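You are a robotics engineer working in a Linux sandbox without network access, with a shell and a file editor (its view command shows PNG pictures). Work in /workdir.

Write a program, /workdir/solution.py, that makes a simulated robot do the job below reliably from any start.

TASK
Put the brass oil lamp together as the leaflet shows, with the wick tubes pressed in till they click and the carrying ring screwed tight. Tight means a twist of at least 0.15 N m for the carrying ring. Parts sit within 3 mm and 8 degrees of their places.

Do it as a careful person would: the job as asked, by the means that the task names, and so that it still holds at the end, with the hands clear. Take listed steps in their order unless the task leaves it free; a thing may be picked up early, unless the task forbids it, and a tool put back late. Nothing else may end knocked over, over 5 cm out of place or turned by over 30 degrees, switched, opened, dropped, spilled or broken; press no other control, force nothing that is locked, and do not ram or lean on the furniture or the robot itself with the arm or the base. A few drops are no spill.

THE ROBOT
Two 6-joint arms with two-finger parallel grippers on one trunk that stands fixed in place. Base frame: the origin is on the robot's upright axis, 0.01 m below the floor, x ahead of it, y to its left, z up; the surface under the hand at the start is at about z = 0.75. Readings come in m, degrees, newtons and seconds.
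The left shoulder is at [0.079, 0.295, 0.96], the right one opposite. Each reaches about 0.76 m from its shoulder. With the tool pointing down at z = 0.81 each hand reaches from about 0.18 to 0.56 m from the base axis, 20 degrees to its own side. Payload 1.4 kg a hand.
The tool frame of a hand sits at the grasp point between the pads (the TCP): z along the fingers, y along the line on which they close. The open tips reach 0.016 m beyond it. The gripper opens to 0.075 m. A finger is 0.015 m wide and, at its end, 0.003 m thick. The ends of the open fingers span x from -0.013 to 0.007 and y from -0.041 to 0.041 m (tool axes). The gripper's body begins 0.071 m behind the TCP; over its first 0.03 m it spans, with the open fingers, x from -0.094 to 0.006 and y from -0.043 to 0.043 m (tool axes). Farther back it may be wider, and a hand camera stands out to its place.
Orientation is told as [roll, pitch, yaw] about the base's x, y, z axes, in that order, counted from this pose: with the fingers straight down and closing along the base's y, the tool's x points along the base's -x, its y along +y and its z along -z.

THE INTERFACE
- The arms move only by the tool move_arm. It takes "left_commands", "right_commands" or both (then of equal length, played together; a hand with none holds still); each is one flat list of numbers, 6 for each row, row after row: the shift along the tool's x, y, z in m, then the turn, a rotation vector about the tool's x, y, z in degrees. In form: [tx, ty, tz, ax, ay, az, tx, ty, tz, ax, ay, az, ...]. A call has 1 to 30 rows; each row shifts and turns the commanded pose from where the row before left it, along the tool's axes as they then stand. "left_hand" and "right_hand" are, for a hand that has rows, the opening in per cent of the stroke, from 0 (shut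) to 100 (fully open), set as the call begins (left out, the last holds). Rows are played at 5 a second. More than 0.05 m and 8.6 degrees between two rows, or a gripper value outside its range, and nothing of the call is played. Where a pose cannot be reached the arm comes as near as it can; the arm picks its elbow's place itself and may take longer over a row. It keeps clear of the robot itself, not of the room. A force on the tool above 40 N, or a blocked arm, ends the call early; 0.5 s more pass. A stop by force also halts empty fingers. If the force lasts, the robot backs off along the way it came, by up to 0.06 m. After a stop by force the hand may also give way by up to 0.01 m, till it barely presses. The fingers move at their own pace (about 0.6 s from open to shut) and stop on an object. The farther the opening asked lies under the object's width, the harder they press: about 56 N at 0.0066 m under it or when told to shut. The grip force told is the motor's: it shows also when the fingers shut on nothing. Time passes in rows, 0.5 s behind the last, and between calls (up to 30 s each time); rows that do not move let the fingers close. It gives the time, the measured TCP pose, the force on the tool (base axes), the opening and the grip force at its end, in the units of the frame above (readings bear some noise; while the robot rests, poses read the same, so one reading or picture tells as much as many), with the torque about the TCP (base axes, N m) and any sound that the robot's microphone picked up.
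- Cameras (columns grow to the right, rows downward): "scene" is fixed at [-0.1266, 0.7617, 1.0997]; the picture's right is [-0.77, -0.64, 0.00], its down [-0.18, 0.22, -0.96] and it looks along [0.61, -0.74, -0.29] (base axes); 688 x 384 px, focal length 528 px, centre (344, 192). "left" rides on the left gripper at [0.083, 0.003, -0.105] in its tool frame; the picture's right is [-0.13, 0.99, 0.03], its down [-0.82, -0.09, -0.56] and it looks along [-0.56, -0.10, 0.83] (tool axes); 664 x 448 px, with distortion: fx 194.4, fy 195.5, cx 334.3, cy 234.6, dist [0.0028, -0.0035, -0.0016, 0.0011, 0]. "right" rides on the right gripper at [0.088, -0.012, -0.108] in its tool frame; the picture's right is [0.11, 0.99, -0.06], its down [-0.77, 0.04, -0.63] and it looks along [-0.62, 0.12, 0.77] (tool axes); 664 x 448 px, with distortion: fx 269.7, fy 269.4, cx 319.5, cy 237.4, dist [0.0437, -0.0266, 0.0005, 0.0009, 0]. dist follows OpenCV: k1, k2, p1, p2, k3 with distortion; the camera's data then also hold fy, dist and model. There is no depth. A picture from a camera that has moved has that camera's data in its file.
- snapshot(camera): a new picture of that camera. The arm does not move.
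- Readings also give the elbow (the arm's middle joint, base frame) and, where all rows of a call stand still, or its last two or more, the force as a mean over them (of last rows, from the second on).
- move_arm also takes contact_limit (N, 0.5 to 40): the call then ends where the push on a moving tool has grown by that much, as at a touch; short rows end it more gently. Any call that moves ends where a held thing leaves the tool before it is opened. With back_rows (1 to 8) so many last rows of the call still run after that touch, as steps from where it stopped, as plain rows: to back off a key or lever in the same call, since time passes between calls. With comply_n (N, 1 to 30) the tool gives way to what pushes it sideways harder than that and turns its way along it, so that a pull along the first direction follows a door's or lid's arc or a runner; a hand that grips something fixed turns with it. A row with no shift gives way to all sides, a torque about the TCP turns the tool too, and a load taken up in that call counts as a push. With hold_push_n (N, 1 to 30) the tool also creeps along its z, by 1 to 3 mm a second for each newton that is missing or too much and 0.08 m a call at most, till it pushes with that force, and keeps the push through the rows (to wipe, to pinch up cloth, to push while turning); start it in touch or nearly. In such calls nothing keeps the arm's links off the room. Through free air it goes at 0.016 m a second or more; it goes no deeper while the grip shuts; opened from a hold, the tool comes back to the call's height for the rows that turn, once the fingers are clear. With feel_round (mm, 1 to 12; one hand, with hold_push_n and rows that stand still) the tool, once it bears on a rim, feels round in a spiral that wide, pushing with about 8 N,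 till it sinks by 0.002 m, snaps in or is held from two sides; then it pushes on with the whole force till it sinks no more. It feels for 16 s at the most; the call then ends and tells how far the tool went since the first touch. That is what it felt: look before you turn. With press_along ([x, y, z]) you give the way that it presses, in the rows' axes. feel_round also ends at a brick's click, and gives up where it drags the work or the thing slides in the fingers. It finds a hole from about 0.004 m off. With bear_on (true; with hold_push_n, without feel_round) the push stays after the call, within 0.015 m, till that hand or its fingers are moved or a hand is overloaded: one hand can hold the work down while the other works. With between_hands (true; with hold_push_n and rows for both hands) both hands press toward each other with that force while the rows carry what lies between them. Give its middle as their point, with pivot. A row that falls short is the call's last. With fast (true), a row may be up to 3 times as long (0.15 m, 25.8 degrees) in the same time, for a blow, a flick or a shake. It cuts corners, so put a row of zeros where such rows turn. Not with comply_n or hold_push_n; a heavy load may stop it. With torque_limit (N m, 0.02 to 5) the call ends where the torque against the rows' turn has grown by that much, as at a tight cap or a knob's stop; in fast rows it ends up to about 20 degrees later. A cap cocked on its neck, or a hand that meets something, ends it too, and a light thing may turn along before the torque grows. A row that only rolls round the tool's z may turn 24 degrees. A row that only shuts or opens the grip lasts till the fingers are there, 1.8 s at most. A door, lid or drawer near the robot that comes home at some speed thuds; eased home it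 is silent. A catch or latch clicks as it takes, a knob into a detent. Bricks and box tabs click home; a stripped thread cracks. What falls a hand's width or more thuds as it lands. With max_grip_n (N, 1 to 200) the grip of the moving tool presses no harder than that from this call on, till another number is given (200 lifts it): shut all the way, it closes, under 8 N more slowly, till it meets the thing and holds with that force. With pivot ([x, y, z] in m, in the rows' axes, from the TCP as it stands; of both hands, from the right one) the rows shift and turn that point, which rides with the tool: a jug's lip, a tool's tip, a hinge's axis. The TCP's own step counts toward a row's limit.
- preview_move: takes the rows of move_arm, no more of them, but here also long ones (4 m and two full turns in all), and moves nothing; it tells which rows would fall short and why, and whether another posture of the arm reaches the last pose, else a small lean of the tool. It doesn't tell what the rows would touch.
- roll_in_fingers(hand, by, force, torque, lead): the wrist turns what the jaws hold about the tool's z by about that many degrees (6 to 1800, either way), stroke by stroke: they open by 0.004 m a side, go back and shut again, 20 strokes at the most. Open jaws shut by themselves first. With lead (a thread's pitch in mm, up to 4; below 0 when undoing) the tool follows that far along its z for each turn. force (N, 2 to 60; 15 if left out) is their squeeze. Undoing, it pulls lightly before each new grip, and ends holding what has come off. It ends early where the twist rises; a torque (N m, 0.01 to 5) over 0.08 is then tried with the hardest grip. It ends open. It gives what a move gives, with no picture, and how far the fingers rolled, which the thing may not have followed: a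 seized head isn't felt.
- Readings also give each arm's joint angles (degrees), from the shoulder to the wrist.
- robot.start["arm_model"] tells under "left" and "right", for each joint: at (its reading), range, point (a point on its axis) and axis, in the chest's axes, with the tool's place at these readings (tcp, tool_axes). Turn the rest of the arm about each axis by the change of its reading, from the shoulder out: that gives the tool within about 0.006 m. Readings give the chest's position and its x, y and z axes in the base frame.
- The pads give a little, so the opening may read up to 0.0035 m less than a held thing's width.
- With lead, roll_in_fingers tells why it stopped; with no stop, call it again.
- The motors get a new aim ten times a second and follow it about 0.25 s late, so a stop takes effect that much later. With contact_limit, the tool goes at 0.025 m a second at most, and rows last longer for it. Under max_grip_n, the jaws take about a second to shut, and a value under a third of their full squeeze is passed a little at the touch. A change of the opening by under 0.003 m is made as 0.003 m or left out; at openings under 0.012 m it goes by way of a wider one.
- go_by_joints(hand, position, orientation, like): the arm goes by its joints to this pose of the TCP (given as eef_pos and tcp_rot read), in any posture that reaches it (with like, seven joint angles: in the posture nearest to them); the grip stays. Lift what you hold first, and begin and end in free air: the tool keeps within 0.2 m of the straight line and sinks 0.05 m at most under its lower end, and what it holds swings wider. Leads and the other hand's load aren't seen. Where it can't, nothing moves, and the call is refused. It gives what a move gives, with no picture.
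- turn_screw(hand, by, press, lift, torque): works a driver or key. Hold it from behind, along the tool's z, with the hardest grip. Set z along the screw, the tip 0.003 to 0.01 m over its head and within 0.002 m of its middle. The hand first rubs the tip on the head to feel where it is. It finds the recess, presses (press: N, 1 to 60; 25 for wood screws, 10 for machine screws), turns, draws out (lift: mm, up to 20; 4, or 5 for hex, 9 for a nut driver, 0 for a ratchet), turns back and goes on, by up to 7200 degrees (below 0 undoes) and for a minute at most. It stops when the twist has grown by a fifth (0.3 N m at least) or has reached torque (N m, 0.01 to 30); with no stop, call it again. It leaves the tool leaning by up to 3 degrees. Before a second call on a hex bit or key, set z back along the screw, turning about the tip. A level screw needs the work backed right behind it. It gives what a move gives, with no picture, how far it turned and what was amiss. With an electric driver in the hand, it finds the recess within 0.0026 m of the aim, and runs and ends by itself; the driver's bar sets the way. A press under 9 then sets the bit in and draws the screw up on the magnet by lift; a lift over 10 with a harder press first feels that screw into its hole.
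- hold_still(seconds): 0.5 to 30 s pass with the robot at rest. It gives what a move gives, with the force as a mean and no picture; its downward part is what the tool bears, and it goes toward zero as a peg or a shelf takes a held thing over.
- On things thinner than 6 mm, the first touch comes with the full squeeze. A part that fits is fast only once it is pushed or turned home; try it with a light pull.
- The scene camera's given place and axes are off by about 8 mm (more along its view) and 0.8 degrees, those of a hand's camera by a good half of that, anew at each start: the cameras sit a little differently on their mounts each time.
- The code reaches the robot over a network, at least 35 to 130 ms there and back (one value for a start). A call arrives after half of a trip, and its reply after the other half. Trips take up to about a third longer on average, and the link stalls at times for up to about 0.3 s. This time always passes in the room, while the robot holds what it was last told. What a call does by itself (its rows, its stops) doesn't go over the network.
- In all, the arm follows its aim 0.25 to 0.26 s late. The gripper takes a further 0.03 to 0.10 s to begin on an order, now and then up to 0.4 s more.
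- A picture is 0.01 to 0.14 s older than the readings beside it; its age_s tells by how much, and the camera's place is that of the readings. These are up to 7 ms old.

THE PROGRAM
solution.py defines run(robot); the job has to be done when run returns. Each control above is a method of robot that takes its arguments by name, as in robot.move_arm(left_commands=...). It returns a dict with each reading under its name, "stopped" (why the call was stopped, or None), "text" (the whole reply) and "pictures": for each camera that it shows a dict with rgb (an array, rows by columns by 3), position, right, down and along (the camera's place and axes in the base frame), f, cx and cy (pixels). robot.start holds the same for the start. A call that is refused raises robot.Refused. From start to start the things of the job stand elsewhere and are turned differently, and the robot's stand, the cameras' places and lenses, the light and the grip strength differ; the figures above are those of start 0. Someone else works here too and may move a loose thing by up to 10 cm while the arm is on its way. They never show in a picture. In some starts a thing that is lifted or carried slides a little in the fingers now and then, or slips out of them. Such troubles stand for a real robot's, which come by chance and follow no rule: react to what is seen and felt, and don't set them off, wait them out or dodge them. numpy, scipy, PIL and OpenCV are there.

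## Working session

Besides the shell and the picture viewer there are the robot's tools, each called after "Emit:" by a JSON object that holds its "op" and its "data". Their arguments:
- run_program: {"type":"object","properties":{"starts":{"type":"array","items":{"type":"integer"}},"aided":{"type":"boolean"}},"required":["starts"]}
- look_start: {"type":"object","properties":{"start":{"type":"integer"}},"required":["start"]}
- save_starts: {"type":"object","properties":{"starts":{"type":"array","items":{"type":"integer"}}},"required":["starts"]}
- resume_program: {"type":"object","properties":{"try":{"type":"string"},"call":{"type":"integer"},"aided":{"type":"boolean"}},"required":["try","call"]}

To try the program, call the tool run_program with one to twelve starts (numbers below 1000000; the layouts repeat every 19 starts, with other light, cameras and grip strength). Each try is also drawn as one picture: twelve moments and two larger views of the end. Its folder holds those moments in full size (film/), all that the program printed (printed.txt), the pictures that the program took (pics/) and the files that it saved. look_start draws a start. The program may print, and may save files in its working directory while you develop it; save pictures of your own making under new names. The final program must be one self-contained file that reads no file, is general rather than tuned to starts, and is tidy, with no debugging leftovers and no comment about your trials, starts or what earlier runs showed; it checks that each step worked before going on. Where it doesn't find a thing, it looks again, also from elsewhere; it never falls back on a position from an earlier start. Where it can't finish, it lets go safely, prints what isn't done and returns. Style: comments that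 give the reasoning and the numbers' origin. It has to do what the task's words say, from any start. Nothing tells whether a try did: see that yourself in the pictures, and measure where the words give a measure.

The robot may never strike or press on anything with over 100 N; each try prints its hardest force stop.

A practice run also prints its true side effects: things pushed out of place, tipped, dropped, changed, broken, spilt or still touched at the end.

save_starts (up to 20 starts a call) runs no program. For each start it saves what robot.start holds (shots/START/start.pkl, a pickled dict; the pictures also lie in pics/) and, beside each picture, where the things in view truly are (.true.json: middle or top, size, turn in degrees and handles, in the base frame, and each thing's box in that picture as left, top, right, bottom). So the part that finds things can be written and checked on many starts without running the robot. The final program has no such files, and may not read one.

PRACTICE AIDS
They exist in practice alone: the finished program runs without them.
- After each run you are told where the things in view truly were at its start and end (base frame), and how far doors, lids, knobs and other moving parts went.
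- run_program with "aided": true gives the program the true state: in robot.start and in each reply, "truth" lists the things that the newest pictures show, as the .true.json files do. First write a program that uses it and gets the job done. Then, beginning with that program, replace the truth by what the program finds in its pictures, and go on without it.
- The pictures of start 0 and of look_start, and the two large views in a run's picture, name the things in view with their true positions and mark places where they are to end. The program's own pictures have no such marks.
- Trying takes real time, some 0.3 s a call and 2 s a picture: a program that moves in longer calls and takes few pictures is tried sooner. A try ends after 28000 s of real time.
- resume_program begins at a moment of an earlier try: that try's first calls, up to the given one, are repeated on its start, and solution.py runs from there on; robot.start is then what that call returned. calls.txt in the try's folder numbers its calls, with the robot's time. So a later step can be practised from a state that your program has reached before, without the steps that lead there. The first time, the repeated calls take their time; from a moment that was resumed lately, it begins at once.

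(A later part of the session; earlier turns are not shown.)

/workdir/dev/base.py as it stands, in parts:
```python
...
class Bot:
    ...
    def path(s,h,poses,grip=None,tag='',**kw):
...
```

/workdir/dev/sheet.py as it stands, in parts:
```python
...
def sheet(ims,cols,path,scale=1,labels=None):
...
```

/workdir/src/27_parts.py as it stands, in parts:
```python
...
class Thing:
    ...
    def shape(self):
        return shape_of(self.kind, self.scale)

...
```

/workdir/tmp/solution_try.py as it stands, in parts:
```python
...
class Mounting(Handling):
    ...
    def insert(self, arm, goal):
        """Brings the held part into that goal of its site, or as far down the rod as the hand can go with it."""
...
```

```bash
cd /workdir && python - <<'EOF'
import cv2,glob,numpy as np,sys
sys.path.insert(0,'dev'); from sheet import sheet
ims=[]
for n in (190,246,541,554,563):
    for f in glob.glob(f'runs/061_start112/show_{n:04d}_*.png'):
        i=cv2.imread(f); ims+=[i[:,k:k+300] for k in range(0,i.shape[1],300)]
sheet(ims,5,'tmp/sheet.png')
EOF
grep -n "RESTS\b" src/*.py | head -5; sed -n '/^RESTS/,/^FOLD/p' src/55_search.py; cat src/50_fitting.py | sed -n 1,111p
```

```text
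src/55_search.py:9:RESTS = {"foot": [0], "baluster": (0, 88, 102, 180), "ball": (0, 90), "tube": (90, 0), "cap": (0, 90),
src/55_search.py:190:    rests = [(kind, tilt) for kind in kinds for tilt in RESTS[kind][:None if kind in (*fallen, "cap") else 1]]
src/70_handling.py:177:        rests = rad({"shield": [94], "lid": [0, 60, 135]}.get(thing.kind, RESTS[thing.kind]))
RESTS = {"foot": [0], "baluster": (0, 88, 102, 180), "ball": (0, 90), "tube": (90, 0), "cap": (0, 90),
         "lid": (0, 135, 180), "dish": (0, 172), "font": (0, 180), "arm": (0, 85), "ring": (0, 95), "shield": (0, 94)}


class Evidence:
    """For each small cell of a box, whether the views show brass there that no known thing
    accounts for (up to 1), or show that there is none (down to -1)."""

    CELL = 0.0025

    def __init__(self, views, low, high, allowed):
        self.views, self.low = views, np.asarray(low)
        self.size = 4 * np.int32(np.ceil((high - self.low) / (4 * self.CELL)))
        self.brass = [np.dstack([v.colour[..., 3], np.uint8(~v.own_hand(2))]) for v in views]
        coarse = grid(*[np.arange(0, n, 4) for n in self.size])
        coarse = coarse[allowed(self.place(coarse + 1.5))]
        grown = [np.dstack([cv2.dilate(b[..., 0], np.ones((2 * int(0.007 * self.zoom(v)) + 1,) * 2)), b[..., 1]])
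                 for v, b in zip(views, self.brass)]
        coarse = coarse[self.absence(self.place(coarse + 1.5), grown) < 0.3]
        batches = np.array_split(np.int32(coarse[:, None] + grid(*[range(4)] * 3)).reshape(-1, 3), 8)
        self.cells = np.vstack([cells[self.absence(self.place(cells), self.brass) < 0.6] for cells in batches])
        self.value = 1 - 2 * self.absence(self.place(self.cells), self.brass) / 0.6

    def place(self, cells):
        return self.low + (cells + 0.5) * self.CELL

    def zoom(self, view):
        nearest = np.clip(view.place, self.low, self.low + self.size * self.CELL)
        return view.focal[0] / max(0.12, norm(view.place - nearest))

    def absence(self, points, images):
        """The share of the views that show no brass at each point; nearer ones count more."""
        self.pixels = [np.float32(view.project(points)) for view in self.views]
        weights, brass = np.zeros((2, len(self.views), len(points)), np.float32)
        for k, (view, image, pixels) in enumerate(zip(self.views, images, self.pixels)):
            brass[k], free = sample(image, pixels).T
            weights[k] = free * view.inside(pixels) / (0.02 + ((points - view.place) ** 2).sum(1))
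        self.shares = weights / (weights.sum(0) + 1e-9) * brass / 255
        return np.where((weights > 0).sum(0) >= 2, 1 - self.shares.sum(0), 1)

    def explain(self, things):
        """Leaves out the brass that these things account for."""
        left = sum(share * (1 - sample(np.uint8(view.shadow([(t.shape, t.T) for t in things], 1)), pixels))
                   for view, pixels, share in zip(self.views, self.pixels, self.shares))
        self.fresh = np.minimum(self.value, 4 * left - 0.8)
        self.field = np.full(self.size, -1, np.float32)
        self.field[tuple(self.cells.T)] = self.fresh

    def candidates(self, kind, scale, tilt, floor, perched):
        """Resting poses in which a part is filled by it and not surrounded by it: pairs of merit and thing."""
        shape, found = shape_of(kind, scale), []
        core, halo = Thing(kind, np.eye(4), scale).core, picked(shape.layer(6 * MM), 80)
        key = core[np.argmin(norm(core - core.mean(0), axis=1))]
        seeds = self.cells[self.fresh > -0.2]
        fold = FOLD.get(kind, np.inf) if tilt % 180 == 0 else 1
        for T in spin(Z, compass(int(2 * np.pi * shape.radius / 0.007 / fold) + 1) / fold) @ spin(X, rad(tilt)):
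            inner, outer = (np.int32(np.round(apply(T, points - key) / self.CELL)) for points in (core, halo))
            lowest = self.place(seeds)[:, 2] + apply(T, shape.corners - key)[:, 2].min() - floor
            places = seeds[(lowest > -0.007) & (lowest < (0.03 if perched else 0.007))]
            for step, kept in ((16, 4000), (4, 1000)):
                places = places[np.argsort(-self.cover(self.field, places[:, None] + inner[::step]))[:kept]]
            merit = self.cover(self.field, places[:, None] + inner) - 0.5 * self.cover(self.field, places[:, None] + outer)
            for _ in range(4 if len(places) else 0):
                best = places[np.argmax(merit)]
                found.append((merit.max(), Thing(kind, shifted(T, self.place(best) - apply(T, key)), scale)))
                merit[norm(places - best, axis=1) * self.CELL < shape.radius] = -9
        return found

    def tumbled(self, kind, scale, place):
        """Guesses for a part near a place that leans on something, by a random search that narrows down."""
        shape = shape_of(kind, scale)
        points = np.vstack([picked(Thing(kind, np.eye(4), scale).core, 80), picked(shape.layer(6 * MM), 40)]) - shape.middle
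        T = pose(place + 0.25 * shape.radius * np.random.randn(800, 3), Rotation.random(800).as_matrix())
        for blur, kept in ((3, 300), (2, 100), (1, 40), (0.5, 40)):
            field, best = ndimage.gaussian_filter(self.field, blur), np.full(len(T), -9.0)
            for share in np.geomspace(1, 0.2, 16):
                trial = nudged(T, np.random.randn(len(T), 6) * np.repeat([1, 2 / shape.radius], 3) * share * blur * self.CELL)
                cells = np.int32((apply(trial, points) - self.low) / self.CELL)
                merit = self.cover(field, cells[:, :80]) - 0.5 * (blur <= 1) * self.cover(field, cells[:, 80:])
                T[merit > best], best = trial[merit > best], np.maximum(best, merit)
            T = T[np.argsort(-best)[:kept]]
        return [Thing(kind, U @ pose(-shape.middle), scale) for U in T]

    def densest(self, allowed):
        """Where most of the brass that is left lies together; None if there is hardly any."""
        places = self.place(self.cells)
        mass = ndimage.uniform_filter(np.maximum(self.field + 0.6, 0), 5)[tuple(self.cells.T)] * allowed(places)
        log('   densest', round(float(mass.max(initial=0)), 2))
        return places[mass.argmax()] if mass.max(initial=0) > 0.2 else None

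    def cover(self, field, cells):
        return field.ravel()[np.ravel_multi_index(np.moveaxis(cells, -1, 0), self.size, mode="clip")].mean(-1)


def best_views(views, point, count):
    """The views that show a point largest."""
    def zoom(view):
        free = all(np.isinf(solid.first_hit(apply(inv(T), view.place), apply(inv(T), [point])))
                   for solid, T in view.hands)
        return free * view.inside(view.project(point), 8) * view.focal[0] / norm(view.place - point)
    return sorted(views, key=zoom)[-count:]


def likeness(outlines):
    """How well outlines lie on edges of brass: about 0.7 if they are right, 0.1 by chance.
    Inner edges add to it as far as they are met better than by chance (0.3)."""
    support = np.concatenate([outline.support for outline in outlines])
    detail = np.concatenate([outline.detail for outline in outlines])
    return support.sum() / (len(support) + 5) + 0.3 * (detail - 0.3).sum() / (len(detail) + 15)


def distinctness(outlines):
    """The like for edges of any colour, as of steel, or of brass before brass."""
    contrast = np.concatenate([outline.contrast for outline in outlines])
    return contrast.sum() / (len(contrast) + 5)


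def brassiness(view, points):
    """How far a view shows brass (up to 1) or bare table (down to -1) at each set of points."""
    pixels = view.project(points)
    signs = (np.float32(view.colour[..., 3]) - view.bare) / 255 * ~view.own_hand(4)
    return np.mean(view.inside(pixels) * sample(signs, pixels), -1)


def presence(views, part, parts):
    """The share of brass in those pixels where this part alone would show it; 0.6 if there are none."""
    brass, area = 0.6 * 20, 20
    for view in views:
        own = ndimage.binary_erosion(view.shadow([(part.shape, part.T)]))
        own &= ~view.shadow([(p.shape, p.T) for p in parts if p is not part], 2) & ~view.own_hand(3)
        brass, area = brass + view.colour[own, 3].sum() / 255, area + own.sum()
    return brass / area


def whiteness(views, point):
    """How clearly (0 to 1) a point shows as a wick does: twice as bright as the table, and not yellow."""
    colours = np.array([sample(v.rgb, v.project([point]))[0] / v.arm.table_colour for v in views])
    _, g, b = np.log(colours + 0.05).T
    return np.mean(np.sort(np.clip(np.minimum(b - 0.15, 0.3 - g + b) / 0.2, 0, 1))[len(views) // 3:])


def clashes(guess, other):
    """Whether a guess has settled on another part: on its middle, or, if it is small, in its bulk."""
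    apart = norm(guess.middle - other.middle)
    if guess.kind in SMALL and 0.011 <= apart < other.shape.radius:
        return np.mean(other.body.depth(apply(inv(other.T), guess.core)) > 0) > 0.3
    return apart < 0.011


def rated(guesses, views, others, tilt):
    """Fits the guesses, which may tilt by about so much. Returns pairs of merit and guess, the best first."""
    pairs = []
    for guess in guesses:
        play = freedom(0.003, 0.003, tilt, 0.2, 0.03 * (guess.kind == "foot"))
        merit = likeness(fit(views, [([guess], play)], others, 0.005)[0][0]) - 0.35 * tilt   # freedom flatters a fit
        if guess.kind == "tube":
            merit += 0.2 * whiteness(views, guess.at(0, 0, 30.5)) - 0.05
        if not any(clashes(guess, other) for other in others):
            pairs.append((merit, guess))
    return sorted(pairs, key=lambda pair: -pair[0])


def end_for_end(tube):
    """A tube turned about its collar. Its outline fits fairly well that way, too."""
    return Thing("tube", tube.T @ pose(0.029 * tube.scale * Z) @ spin(X, np.pi), tube.scale)


def distinct(guesses):
    """Leaves out the guesses that are turned almost like an earlier one."""
    kept = []
    for guess in guesses:
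        twins = (guess.T @ spin(Z, compass(FOLD.get(guess.kind, 36))))[:, :3, :3]
        if all(norm(twins - other.T[:3, :3], axis=(1, 2)).min() * guess.shape.radius > 0.014 for other in kept):
            kept.append(guess)
    return kept


def find_part(views, evidence, kinds, known, scale, floor, fallen, least):
    """The best match for one of these kinds in the brass that is left; None if none is good.
    The kinds in fallen may lie in any way at all."""
    evidence.explain(known)
    rests = [(kind, tilt) for kind in kinds for tilt in RESTS[kind][:None if kind in (*fallen, "cap") else 1]]
    ranked = sorted([(merit, guess, (kind, tilt)) for kind, tilt in rests
                     for merit, guess in evidence.candidates(kind, scale, tilt, floor, kind in (*fallen, *PERCHED))],
                    key=lambda entry: -entry[0])
    best, found = least, None
    for _ in range(4):
        if not ranked or best > least + 0.2:
            break
        place, radius = ranked[0][1].middle, min(ranked[0][1].shape.radius, 0.03)
        here = [entry for entry in ranked if norm(entry[1].middle - place) < radius]
        ranked = [entry for entry in ranked if norm(entry[1].middle - place) >= radius]
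        resting = [guess for rest in rests for guess in distinct([g for _, g, r in here if r == rest][:30])[:3]]
        nearest = best_views(views, place, 6)
        pairs = rated(resting, nearest, known, 0.01)
        pairs += rated([end_for_end(guess) for _, guess in pairs if guess.kind == "tube"][:2], nearest, known, 0.01)
        leaning = [copy.copy(guess) for _, guess in pairs if guess.kind in fallen][:3]
        for kind in set(kinds) & set(fallen):
            leaning += distinct(evidence.tumbled(kind, scale, place))[:4]
        pairs += rated(leaning, nearest, known, 0.2)
        if fallen:   # by then the table's height is known to 3 mm; a wrong way up may fit well if it sinks in
            pairs = [(merit - 40 * max(0, floor - 0.003 - guess.lowest), guess) for merit, guess in pairs]
        log('    guesses', place.round(3), ' '.join('%s%d%s %.2f' % (g.kind[0], deg(np.arccos(g.T[2, 2] * .99999)), '~' * (g in leaning), m) for m, g in sorted(pairs, key=lambda p: -p[0])[:8]))
        best, found = max([(best, found)] + pairs, key=lambda pair: pair[0])
    if found:   #dev
        found.score = best   #dev
    return found


def dish_floor(dish, points):
    """The height of the dish's inside under points in its frame."""
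    return np.interp(norm(points[..., :2], axis=-1) / MM / dish.scale, *DISH_FLOOR) * MM * dish.scale


def blotches(view, dish):
    """What a view shows that a round, empty dish would not, in four layers: darkness against the
    dish to both sides, the two parts of the slope of edges, and where these can be told at all."""
    inside = view.shadow([(dish.shape, dish.T)], 1)
    free = ~(view.shadow([(Solid(dish.shape.lumps[1:]), dish.T)], 1) | view.own_hand(3))
    spots = apply(inv(dish.T), view.at_height(np.argwhere(inside)[:, ::-1], dish.at(0, 0, 14)[2]))
    rays = spots - apply(inv(dish.T), view.place)
    for _ in range(8):
        floor = dish_floor(dish, unit(spots * (1, 1, 0)) * np.clip(norm(spots[:, :2], axis=1), 0.015, 0.045)[:, None])
        spots += 0.5 * rays * ((floor - spots[:, 2]) / rays[:, 2])[:, None]
    tones = cv2.GaussianBlur(np.float32(view.rgb), (0, 0), 0.8)
    turns = spin(Z, np.outer(np.linspace(-1, 1, 25), np.minimum(0.024 / norm(spots[:, :2], axis=1), 1.1)))
    around = sample(free * np.log(tones[..., 1] + 4), view.project((dish.T @ turns @ pose(spots))[..., :3, 3]))
    dark = view.colour[..., 3] / 255
    dark[inside] = np.clip((np.minimum(around[1:12], around[13:24]).max(0) - around[12] - 0.02) / 0.15, 0, 1)
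    dark = cv2.morphologyEx(dark * free, cv2.MORPH_CLOSE, np.ones((5, 5)))   # over a cap's gleam
    slope = np.stack([cv2.Sobel(tones, -1, dx, 1 - dx, scale=1 / 8) for dx in (1, 0)], -1)
    slope = np.take_along_axis(slope, norm(slope, axis=3).argmax(2)[..., None, None], 2)[:, :, 0]
    layers = np.dstack([dark, slope / np.hypot(norm(slope, axis=2, keepdims=True), 3), free])
    return np.float32(layers * free[..., None])


def search_dish(views, dish, kind, others):
    """Tries every way for a part to rest in the dish; returns the best merit with its thing."""
    shape, maps, found = shape_of(kind, dish.scale), [blotches(view, dish) for view in views], []
    spots = grid(*[np.arange(-48, 48.1, 1.5)] * 2, [0]) * MM
    spots = spots[np.abs(norm(spots, axis=1) - 0.031) < 0.017]
    for toward, tilt in [(0, 0), *grid(compass(8), [0.25]), *grid(compass(24), rad([57, 72, 87]))]:
        T = spin(Z, toward) @ spin(X, tilt) @ pose(-shape.middle)
        points = spots[:, None] + apply(T, thinned(shape.surface, 0.004))
        poses = dish.T @ shifted(T, spots + np.outer((dish_floor(dish, points) - points[..., 2]).max(1), Z))
        for other in others:
            poses = poses[norm(apply(poses, shape.middle) - other.middle, axis=1) > 0.021]
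        core = apply(poses, picked(shape.layer(-1.5 * MM), 30))
        cover = sum(sample(layers, view.project(core)).mean(1) for view, layers in zip(views, maps))
        cover = cover[:, 0] / (cover[:, 3] + 0.5)
        poses, cover = poses[np.argsort(cover)[-150:]], np.sort(cover)[-150:]
        edge = 0
        for view, layers in zip(views, maps):
            eye = apply(inv(dish.T @ T), view.place)
            points, along, outward, rim = shape.edges(eye, 0.002)
            rim &= np.isinf(shape.first_hit(eye, points + 0.1 * MM * outward))
            pixels = view.project(apply(poses, points[rim]))
            tangent = unit(view.project(apply(poses, points[rim] + MM * along[rim])) - pixels)
            slope = sample(layers, pixels)[..., 1:3]
            edge += (np.abs((slope[..., ::-1] * (1, -1) * tangent).sum(2)) - np.abs((slope * tangent).sum(2))).mean(1)
        merit = 0.3 * cover + edge / len(views)
        found.append((merit.max(), Thing(kind, poses[np.argmax(merit)], dish.scale)))
    return max(found, key=lambda pair: pair[0])
# ---------------------------------------------------------------- fitting
# A thing's pose is the one at which its shape's edges fall on edges in the pictures.

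class Outline:
    """The edges of a thing that a view should show, and the picture's edges near them."""

    STEP = 0.5   # pixels between the samples across an edge
    TONES = np.array([[1 / 3, 1 / 3, 1 / 3], [1, 0, -1], [1, -1, 0]])   # hue counts more than gleam

    def __init__(self, view, thing, solids, reach, focus=None):
        shape, T = thing.shape, thing.T
        eye = apply(inv(T), view.place)
        distance = norm(view.place - (thing.middle if focus is None else focus))
        edges = shape.edges(eye, max(2 * distance / view.focal[0], shape.radius / 40 * (focus is None)))
        near = slice(None) if focus is None else norm(apply(T, edges[0]) - focus, axis=1) < 0.06
        points, along, outward, rim = (values[near] for values in edges)
        probes = points + 0.1 * MM * outward
        hit = shape.first_hit(eye, probes)
        seen = (hit > 1 - 0.5 * MM / distance) & view.inside(view.project(apply(T, points)), 4)
        for solid, U in solids + view.hands:
            if U is not T and seen.any():
                local = inv(U) @ T
                seen[seen] = solid.first_hit(apply(local, eye), apply(local, probes[seen])) > 1 - 1.5 * MM / distance
        self.view, self.points, self.outer = view, apply(T, points[seen]), (np.isinf(hit) & rim)[seen]
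        self.pixels = view.project(self.points)
        slope = np.stack([view.project(self.points + 1e-5 * axis) - self.pixels for axis in np.eye(3)], -1) / 1e-5
        tangent = np.einsum("nia,na->ni", slope, along[seen] @ T[:3, :3].T)
        self.normal = unit(tangent[:, ::-1] * (1, -1))
        across = cross(along[seen], points[seen] - eye)
        across *= np.sign((across * outward[seen]).sum(1))[:, None]
        self.by_shift = np.einsum("ni,nia->na", self.normal, slope)
        flip = np.where((self.by_shift * (across @ T[:3, :3].T)).sum(1) < 0, -1, 1)[:, None]
        self.normal, self.by_shift = self.normal * flip, self.by_shift * flip
        self.find_edges(reach)

    def find_edges(self, reach):
        """Each peak of the change in colour is a candidate: the likelier, the stronger it is
        and, on the outer outline, the more it looks like the end of brass."""
        steps = np.arange(-np.ceil(reach) - 3, np.ceil(reach) + 3.1, self.STEP)
        spots = self.pixels[:, None] + self.normal[:, None] * steps[:, None]
        aside = self.normal[:, None, ::-1] * (0.7, -0.7)
        colour = (sample(self.view.colour, spots + aside) + sample(self.view.colour, spots - aside)) / 2
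        tones, brass = colour[..., :3] @ self.TONES.T, colour[..., 3] / 255
        change = norm(tones[:, 4:-2] - tones[:, 2:-4], axis=2)
        before, here, after = change[:, :-2], change[:, 1:-1], change[:, 2:]
        peak = (here > before) & (here >= after)
        drop = np.clip(brass[:, :-8] - brass[:, 8:], 0, 1)
        strength = peak * here ** 2 / (here ** 2 + 9 ** 2)
        merit = strength * np.where(self.outer[:, None], 0.25 + 0.75 * drop, 0.3)
        offsets = steps[4:-4] + self.STEP * peak * (before - after) / (2 * (before + after - 2 * here) - 1e-9)
        best = np.argsort(-merit, 1)[:, :6]
        self.offsets, self.merit = np.take_along_axis(offsets, best, 1), np.take_along_axis(merit, best, 1)
        # Shapes are true to about 0.3 mm.
        width = np.hypot(0.7, 0.3 * MM * norm(self.by_shift, axis=1, keepdims=True))
        near = np.exp(-0.5 * (offsets / width) ** 2)
        support, contrast = (merit * near).max(1), (strength * near).max(1)
        self.support, self.contrast, self.detail = support[self.outer], contrast[self.outer], contrast[~self.outer]


def freedom(shift=0.0, lift=0.0, tilt=0.0, yaw=0.0, size=0.0):
    """Columns by which a thing may typically be off: three shifts, three turns, and its size."""
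    return np.diag([shift, shift, lift, tilt, tilt, yaw, size])


def fit(views, groups, others=(), start=0.004, focus=None):
    """Moves groups of things to where the views show them.

    A group is a list of things that move as one, and its freedom. start is how far off edges
    may be at first.
    Each view may itself be a little off, which cancels between things that it shows together.
    Returns for each group its outlines, and the covariance of its middle's step."""
    solids = lambda: [(t.body, t.T) for t in dict.fromkeys([*others, *(t for things, _ in groups for t in things)])]
    first = np.cumsum([2 * len(views)] + [play.shape[1] for _, play in groups])
    state, middles = np.zeros(first[-1]), [things[0].middle if focus is None else focus for things, _ in groups]
    ranges = np.array([norm(view.place - middles[0]) for view in views])
    zoom = np.array([view.focal[0] for view in views]) / ranges
    wobble = zoom * np.hypot(0.5 * MM, 0.002 * ranges)
    for share in (1, 0.5, 0.2, 0):
        outlines, rows = [[] for _ in groups], []
        for (g, (things, play)), (v, view) in itertools.product(enumerate(groups), enumerate(views)):
            slack = 0.6 * max(1, start * zoom[v] / 0.6) ** share
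            view = view.panned(state[2 * v:2 * v + 2] * wobble[v])
            for thing in things:
                outline = Outline(view, thing, solids(), 2 * slack, focus)
                A = np.zeros((len(outline.points), len(state)))
                A[:, 2 * v:2 * v + 2] = outline.normal * wobble[v]
                lever, pull = outline.points - middles[g], outline.by_shift
                A[:, first[g]:first[g + 1]] = np.c_[pull, cross(lever, pull), (lever * pull).sum(1)] @ play
                outlines[g].append(outline)
                rows.append((A, outline.offsets, outline.merit, np.full((len(A), 1), slack)))
        A, offsets, merit, slack = (np.vstack(column) for column in zip(*rows))
        change = np.zeros(len(state))
        for tighter in (1, 0.85, 0.7, 0.6, 0.5, 0.5):
            width = np.maximum(0.6, slack * tighter)
            miss = offsets - (A @ change)[:, None]
            weight = merit * np.exp(-0.5 * (miss / width) ** 2)
            # Neighbouring samples share their faults, so each counts for a quarter.
            weight /= (0.15 + weight.sum(1, keepdims=True)) * 4 * width ** 2
            hessian = A.T * weight.sum(1) @ A + np.eye(len(state))
            change += np.linalg.solve(hessian, A.T @ (weight * miss).sum(1) - state - change)
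        state += change
        for g, (things, play) in enumerate(groups):
            step = play @ change[first[g]:first[g + 1]]
            for thing in things:
                T = turned(thing.T, step[3:6], middles[g])
                thing.T = shifted(T, step[:3] + step[6] * (T[:3, 3] - middles[g]))
                thing.scale = round(thing.scale + step[6], 3)
            middles[g] = middles[g] + step[:3]
    doubt = np.linalg.inv(hessian)
    return [(found, play @ doubt[a:b, a:b] @ play.T)
            for found, (_, play), a, b in zip(outlines, groups, first, first[1:])]
```

View /workdir/tmp/sheet.png

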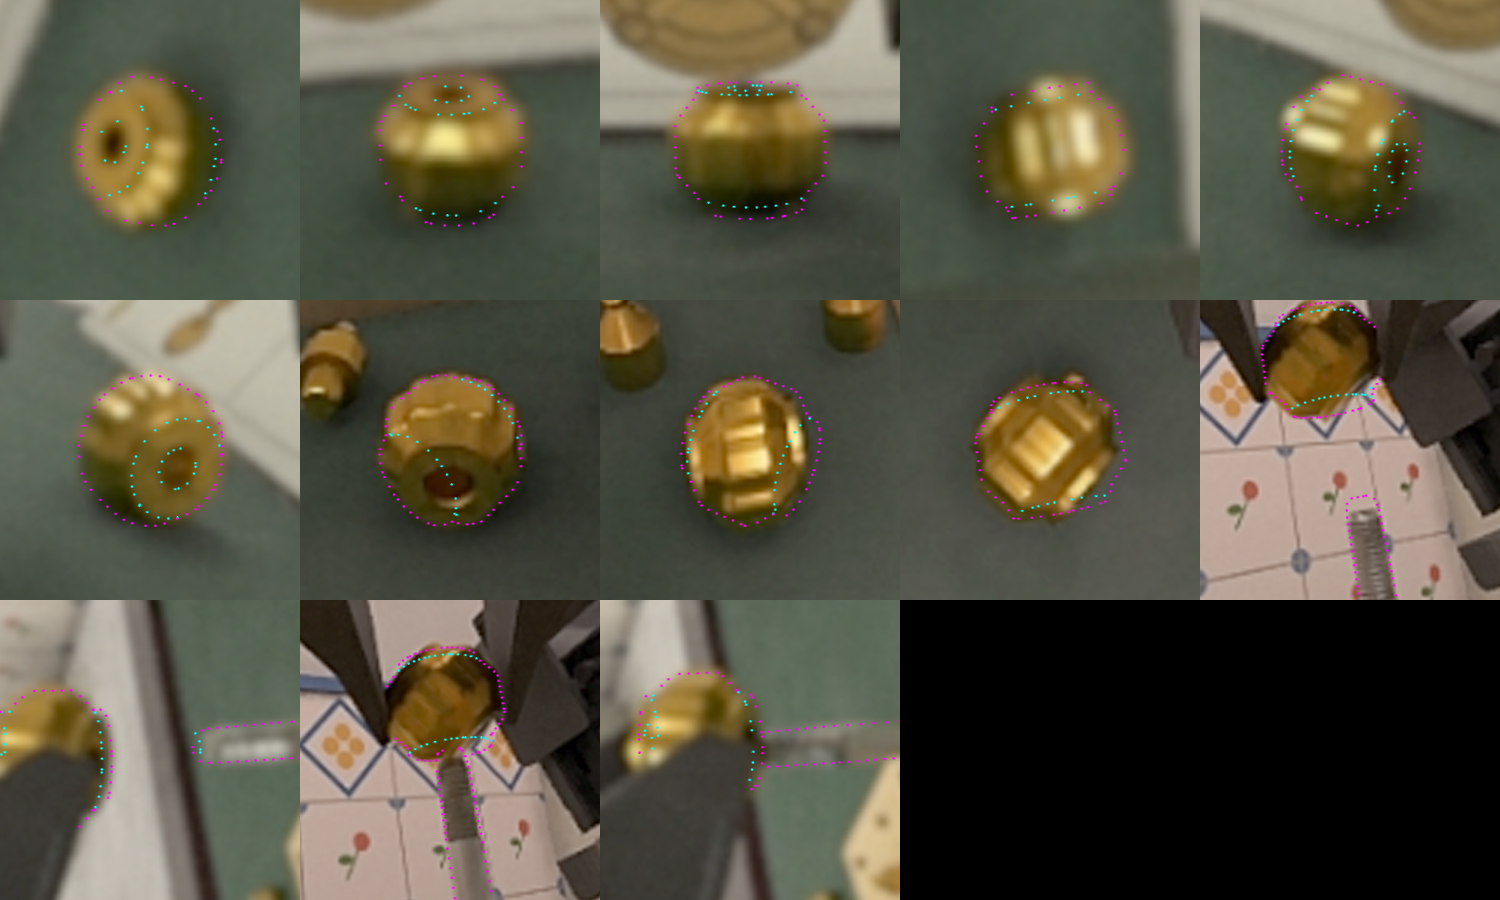

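```bash
cd /workdir; awk '$1>=622 && $1<=735' runs/061_start121/log.txt | cut -c1-160 | head -50; echo ...; awk '$1>=995 && $1<=1040' runs/061_start121/log.txt | cut -c1-160 | head -22; echo; grep -n -E "RETRY|SETBACK" runs/061_start11[456]/log.txt | cut -c1-130
```

```text
624 1048s refit tube [-0.  -0.1 -0.3] [0.39 0.39 0.48]
629 1056s   arrived [1.1 0.1 2.1] [ -0.6   2.1 -42.8]
635 1064s   arrived [-0.1  0.3  0.4] [ -0.6   2.1 -42.8]
638 1067s   closed 0.0 [ -0.6  -0.4   0.1 -21.4  -7.1 -13.1]
640 1070s SETBACK the fingers missed the tube 
640 1070s checkpoint setback1 rss 464 128 cpu 136 22:31
656 1094s    yaw font -1.0 83.2
656 1094s    seated tube 0.11 0.13 [-1.   0.3 -0.2 -0. ]
656 1094s    seated tube 0.25 0.11 [-0.6  0.1 -0.9  0.1]
656 1094s hunt ['tube'] [ 0.6144 -0.0146]
671 1117s    densest 1.57
683 1135s     guesses [ 0.587 -0.034  0.741] t90 0.65 t90 0.64 t91~ 0.58 t90~ 0.56 t89 0.46 t89 0.43 c90 0.39 t87~ 0.38
683 1135s found tube [ 0.588 -0.028  0.74 ] 0.65 z -0.5
683 1135s plan tube [0.567 0.276 0.741] 90 None
683 1135s plan tube [ 0.588 -0.028  0.74 ] 90 ('left', 5.57, (0, 0, 15.5), -38, array([ 0.375, -0.128,  0.866]), 0)
689 1145s refit tube [0.  0.  0.5] [0.46 0.4 ]
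689 1145s plan tube [ 0.588 -0.028  0.74 ] 91 ('left', 5.46, (0, 0, 15.5), -39, array([ 0.375, -0.128,  0.866]), 0)
694 1158s refit tube [-0.1  0.1 -0.4] [0.46 0.4  0.59]
698 1163s   arrived [-1.  -0.7  0. ] [ -0.5   2.8 -43.5]
700 1166s   closed 0.0151 [ -0.2  -1.7  -0.6 -34.3  -1.5 -14.3]
701 1167s   lifted [ 1.  1. 39.]
704 1178s mass 0.02658980240745361
709 1184s measure [  0.8   0.4   1.5   2.  -25.3   0.4] lamp [  0.2  -1.1   1.2 -11.9] [0.3  0.47] [0.6  0.62]
712 1187s measure [-1.2 -0.2  1.1  0.7 11.3  0.4] lamp [-0.1 -0.1 -0.5 -1.5] [0.35 0.13] [0.64 0.62]
718 1195s trimmed [ -0.2  -0.8   3.6 -12.6  14.3   6.2]
719 1197s entered [ 0.4  1.2 -4.4  4.4 16.2  8.3] [-0.2  0.6  1.4]
721 1197s measure [-0.1 -0.3  1.4  4.9 -2.1 -0.4] lamp [  0.4   0.5  -0.7 -10.9] [0.4 0. ] [0.69 0.66]
722 1200s entered [ 1.5  0.6 -3.3 11.3  9.2 21.1] [-0.9  2.5  2.9]
724 1200s measure [ 0.2  0.1  0.8 -5.7 20.4  0. ] lamp [ 0.6  0.6 -0.7 15. ] [0.45 0.08] [0.74 0.65]
724 1200s missed [ 0.2  0.3 -1.8  5.6 29.7  6. ] [-0.9  2.5  2.9]
727 1203s measure [ -0.6  -0.1   0.2   3.2 -11.3  -0.3] lamp [-1.4 -0.6  0.8  6.3] [0.4  0.04] [0.69 0.66]
731 1210s trimmed [  0.4  -0.3   3.2 -20.9   6.8  -2.3]
732 1212s entered [  1.    1.1  -1.3 -12.8   5.8  -0.5] [-0.4  1.3  1.2]
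734 1212s measure [-0.4 -0.2  0.5  0.4  9.2 -0.7] lamp [  1.2   0.6  -0.3 -16.6] [0.46 0.01] [0.73 0.65]
734 1212s missed [  0.4   0.1  -0.5 -12.3  15.1  15.4] [-0.4  1.3  1.2]
...
995 1547s measure [-1.1 -1.   0.2  6.  -2.8 -2.9] lamp [  0.1   0.3  -0.6 -13.9] [0.43 0.08] [0.66 0.61]
995 1547s missed [ 0.2  1.  -1.2 16.2 -5.  15.5] [-2.1  4.7  0.9]
995 1547s RETRY the tube does not go in
997 1552s SETBACK the tube is not put in 
997 1552s checkpoint setback2 rss 464 118 cpu 206 22:43
1001 1559s put back 0 inf
1021 1597s    yaw font 1.0 94.1
1021 1597s plan tube [0.567 0.276 0.741] 90 None
1021 1597s plan tube [ 0.587 -0.029  0.74 ] 91 ('left', 6.82, (0, 0, 15.5), -39, array([ 0.386, -0.128,  0.867]), 0)
1027 1610s refit tube [-0.9 -4.7 -0.1] [0.4 0.6]
1027 1610s plan tube [ 0.586 -0.034  0.74 ] 90 ('left', 6.68, (0, 0, 15.5), -38, array([ 0.386, -0.128,  0.867]), 0)
1032 1623s refit tube [-0.4 -0.3 -0. ] [0.46 0.59 0.61]
1036 1628s   arrived [1.1 0.4 1.2] [ -0.7   1.9 -41.4]
1038 1631s   closed 0.0148 [  0.9   0.2   1.2 -31.8  -6.3  -6.8]
1039 1633s   lifted [-0.  0. 39.]

runs/061_start114/log.txt:279:711 1163s RETRY the tube does not go in
runs/061_start115/log.txt:78:258 486s SETBACK no free way for the left arm 
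runs/061_start115/log.txt:312:802 1441s SETBACK the right arm was stopped: stopped in row 6 (right hand): the held thing left the 
runs/061_start116/log.txt:190:504 835s RETRY the right arm was stopped: stopped in row 8 (right hand): the held thing left the too
runs/061_start116/log.txt:191:506 837s SETBACK the font is not put in 
runs/061_start116/log.txt:369:944 1584s RETRY the right arm was stopped: stopped in row 13 (right hand): the held thing left the t
runs/061_start116/log.txt:370:946 1586s SETBACK the cap is not put in 
runs/061_start116/log.txt:514:1306 2153s SETBACK the shade arm is askew 
```

```bash
cd /workdir; ls; ls tmp/solution_0*.py; cmp solution.py tmp/solution_062.py && echo same; wc -l solution.py; ls runs | tail -15
```

```text
dev
lg
pics
rs
runs
sd
sh
shots
solution.py
src
start0
tmp
tmp/solution_047.py
tmp/solution_058.py
tmp/solution_062.py
same
2938 solution.py
060_start118
060_start119
060_start120
060_start121
061_start112
061_start113
061_start114
061_start115
061_start116
061_start117
061_start118
061_start119
061_start120
061_start121
062_start113
```

```bash
cd /workdir
printf 'def run(robot):\n    return\n' > solution.py; head -3 runs/062_start113/calls.txt
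```

```text
1 0.9 s go_by_joints
```

Emit:
{"op": "resume_program", "data": {"try": "061_start113", "call": 1}}

```text
start 113: the program ran to its end; ended at 1 s after 0 calls; force stops 0; side effects: none; picture: runs/063_start113/film.png
truly, at the start (base frame, m): lamp foot middle [0.462, 0.01, 0.85], turned -97.0 degrees; brass baluster middle [0.513, 0.124, 0.771], turned 0.0 degrees; drip dish middle [0.504, 0.226, 0.759], turned -69.0 degrees; ribbed ball middle [0.325, 0.041, 0.76], turned 178.0 degrees; four-spout oil font middle [0.375, -0.174, 0.768], turned 6.0 degrees; font lid middle [0.478, 0.315, 0.76], turned 48.0 degrees; snuffer cap middle [0.52, 0.213, 0.767], turned -86.0 degrees; snuffer cap middle [0.642, 0.128, 0.763], turned -67.0 degrees; snuffer cap middle [0.604, 0.256, 0.763], turned 41.0 degrees; snuffer cap middle [0.267, 0.156, 0.763], turned 58.0 degrees; shade arm middle [0.532, -0.157, 0.77], turned -94.0 degrees; brass shield middle [0.405, -0.368, 0.791], turned -46.0 degrees; brass shield middle [0.451, -0.333, 0.791], turned -144.0 degrees; wick tube middle [0.426, 0.263, 0.757], turned 81.0 degrees; wick tube middle [0.44, 0.115, 0.757], turned -48.0 degrees; wick tube middle [0.599, 0.201, 0.757], turned -101.0 degrees
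truly, at the end (base frame, m): lamp foot middle [0.462, 0.01, 0.85], turned -97.0 degrees; brass baluster middle [0.513, 0.124, 0.771], turned 0.0 degrees; drip dish middle [0.504, 0.226, 0.759], turned -69.0 degrees; ribbed ball middle [0.325, 0.041, 0.76], turned 178.0 degrees; four-spout oil font middle [0.375, -0.174, 0.768], turned 6.0 degrees; font lid middle [0.478, 0.315, 0.76], turned 48.0 degrees; snuffer cap middle [0.52, 0.213, 0.767], turned -86.0 degrees; snuffer cap middle [0.642, 0.128, 0.763], turned -67.0 degrees; snuffer cap middle [0.604, 0.256, 0.763], turned 41.0 degrees; snuffer cap middle [0.267, 0.156, 0.763], turned 58.0 degrees; shade arm middle [0.532, -0.157, 0.77], turned -94.0 degrees; brass shield middle [0.405, -0.368, 0.791], turned -46.0 degrees; brass shield middle [0.451, -0.333, 0.791], turned -144.0 degrees; wick tube middle [0.426, 0.263, 0.757], turned 81.0 degrees; wick tube middle [0.44, 0.115, 0.757], turned -48.0 degrees; wick tube middle [0.599, 0.201, 0.757], turned -101.0 degrees
```

```bash
cd /workdir; cp tmp/solution_062.py solution.py
```

```text
(no output)
```

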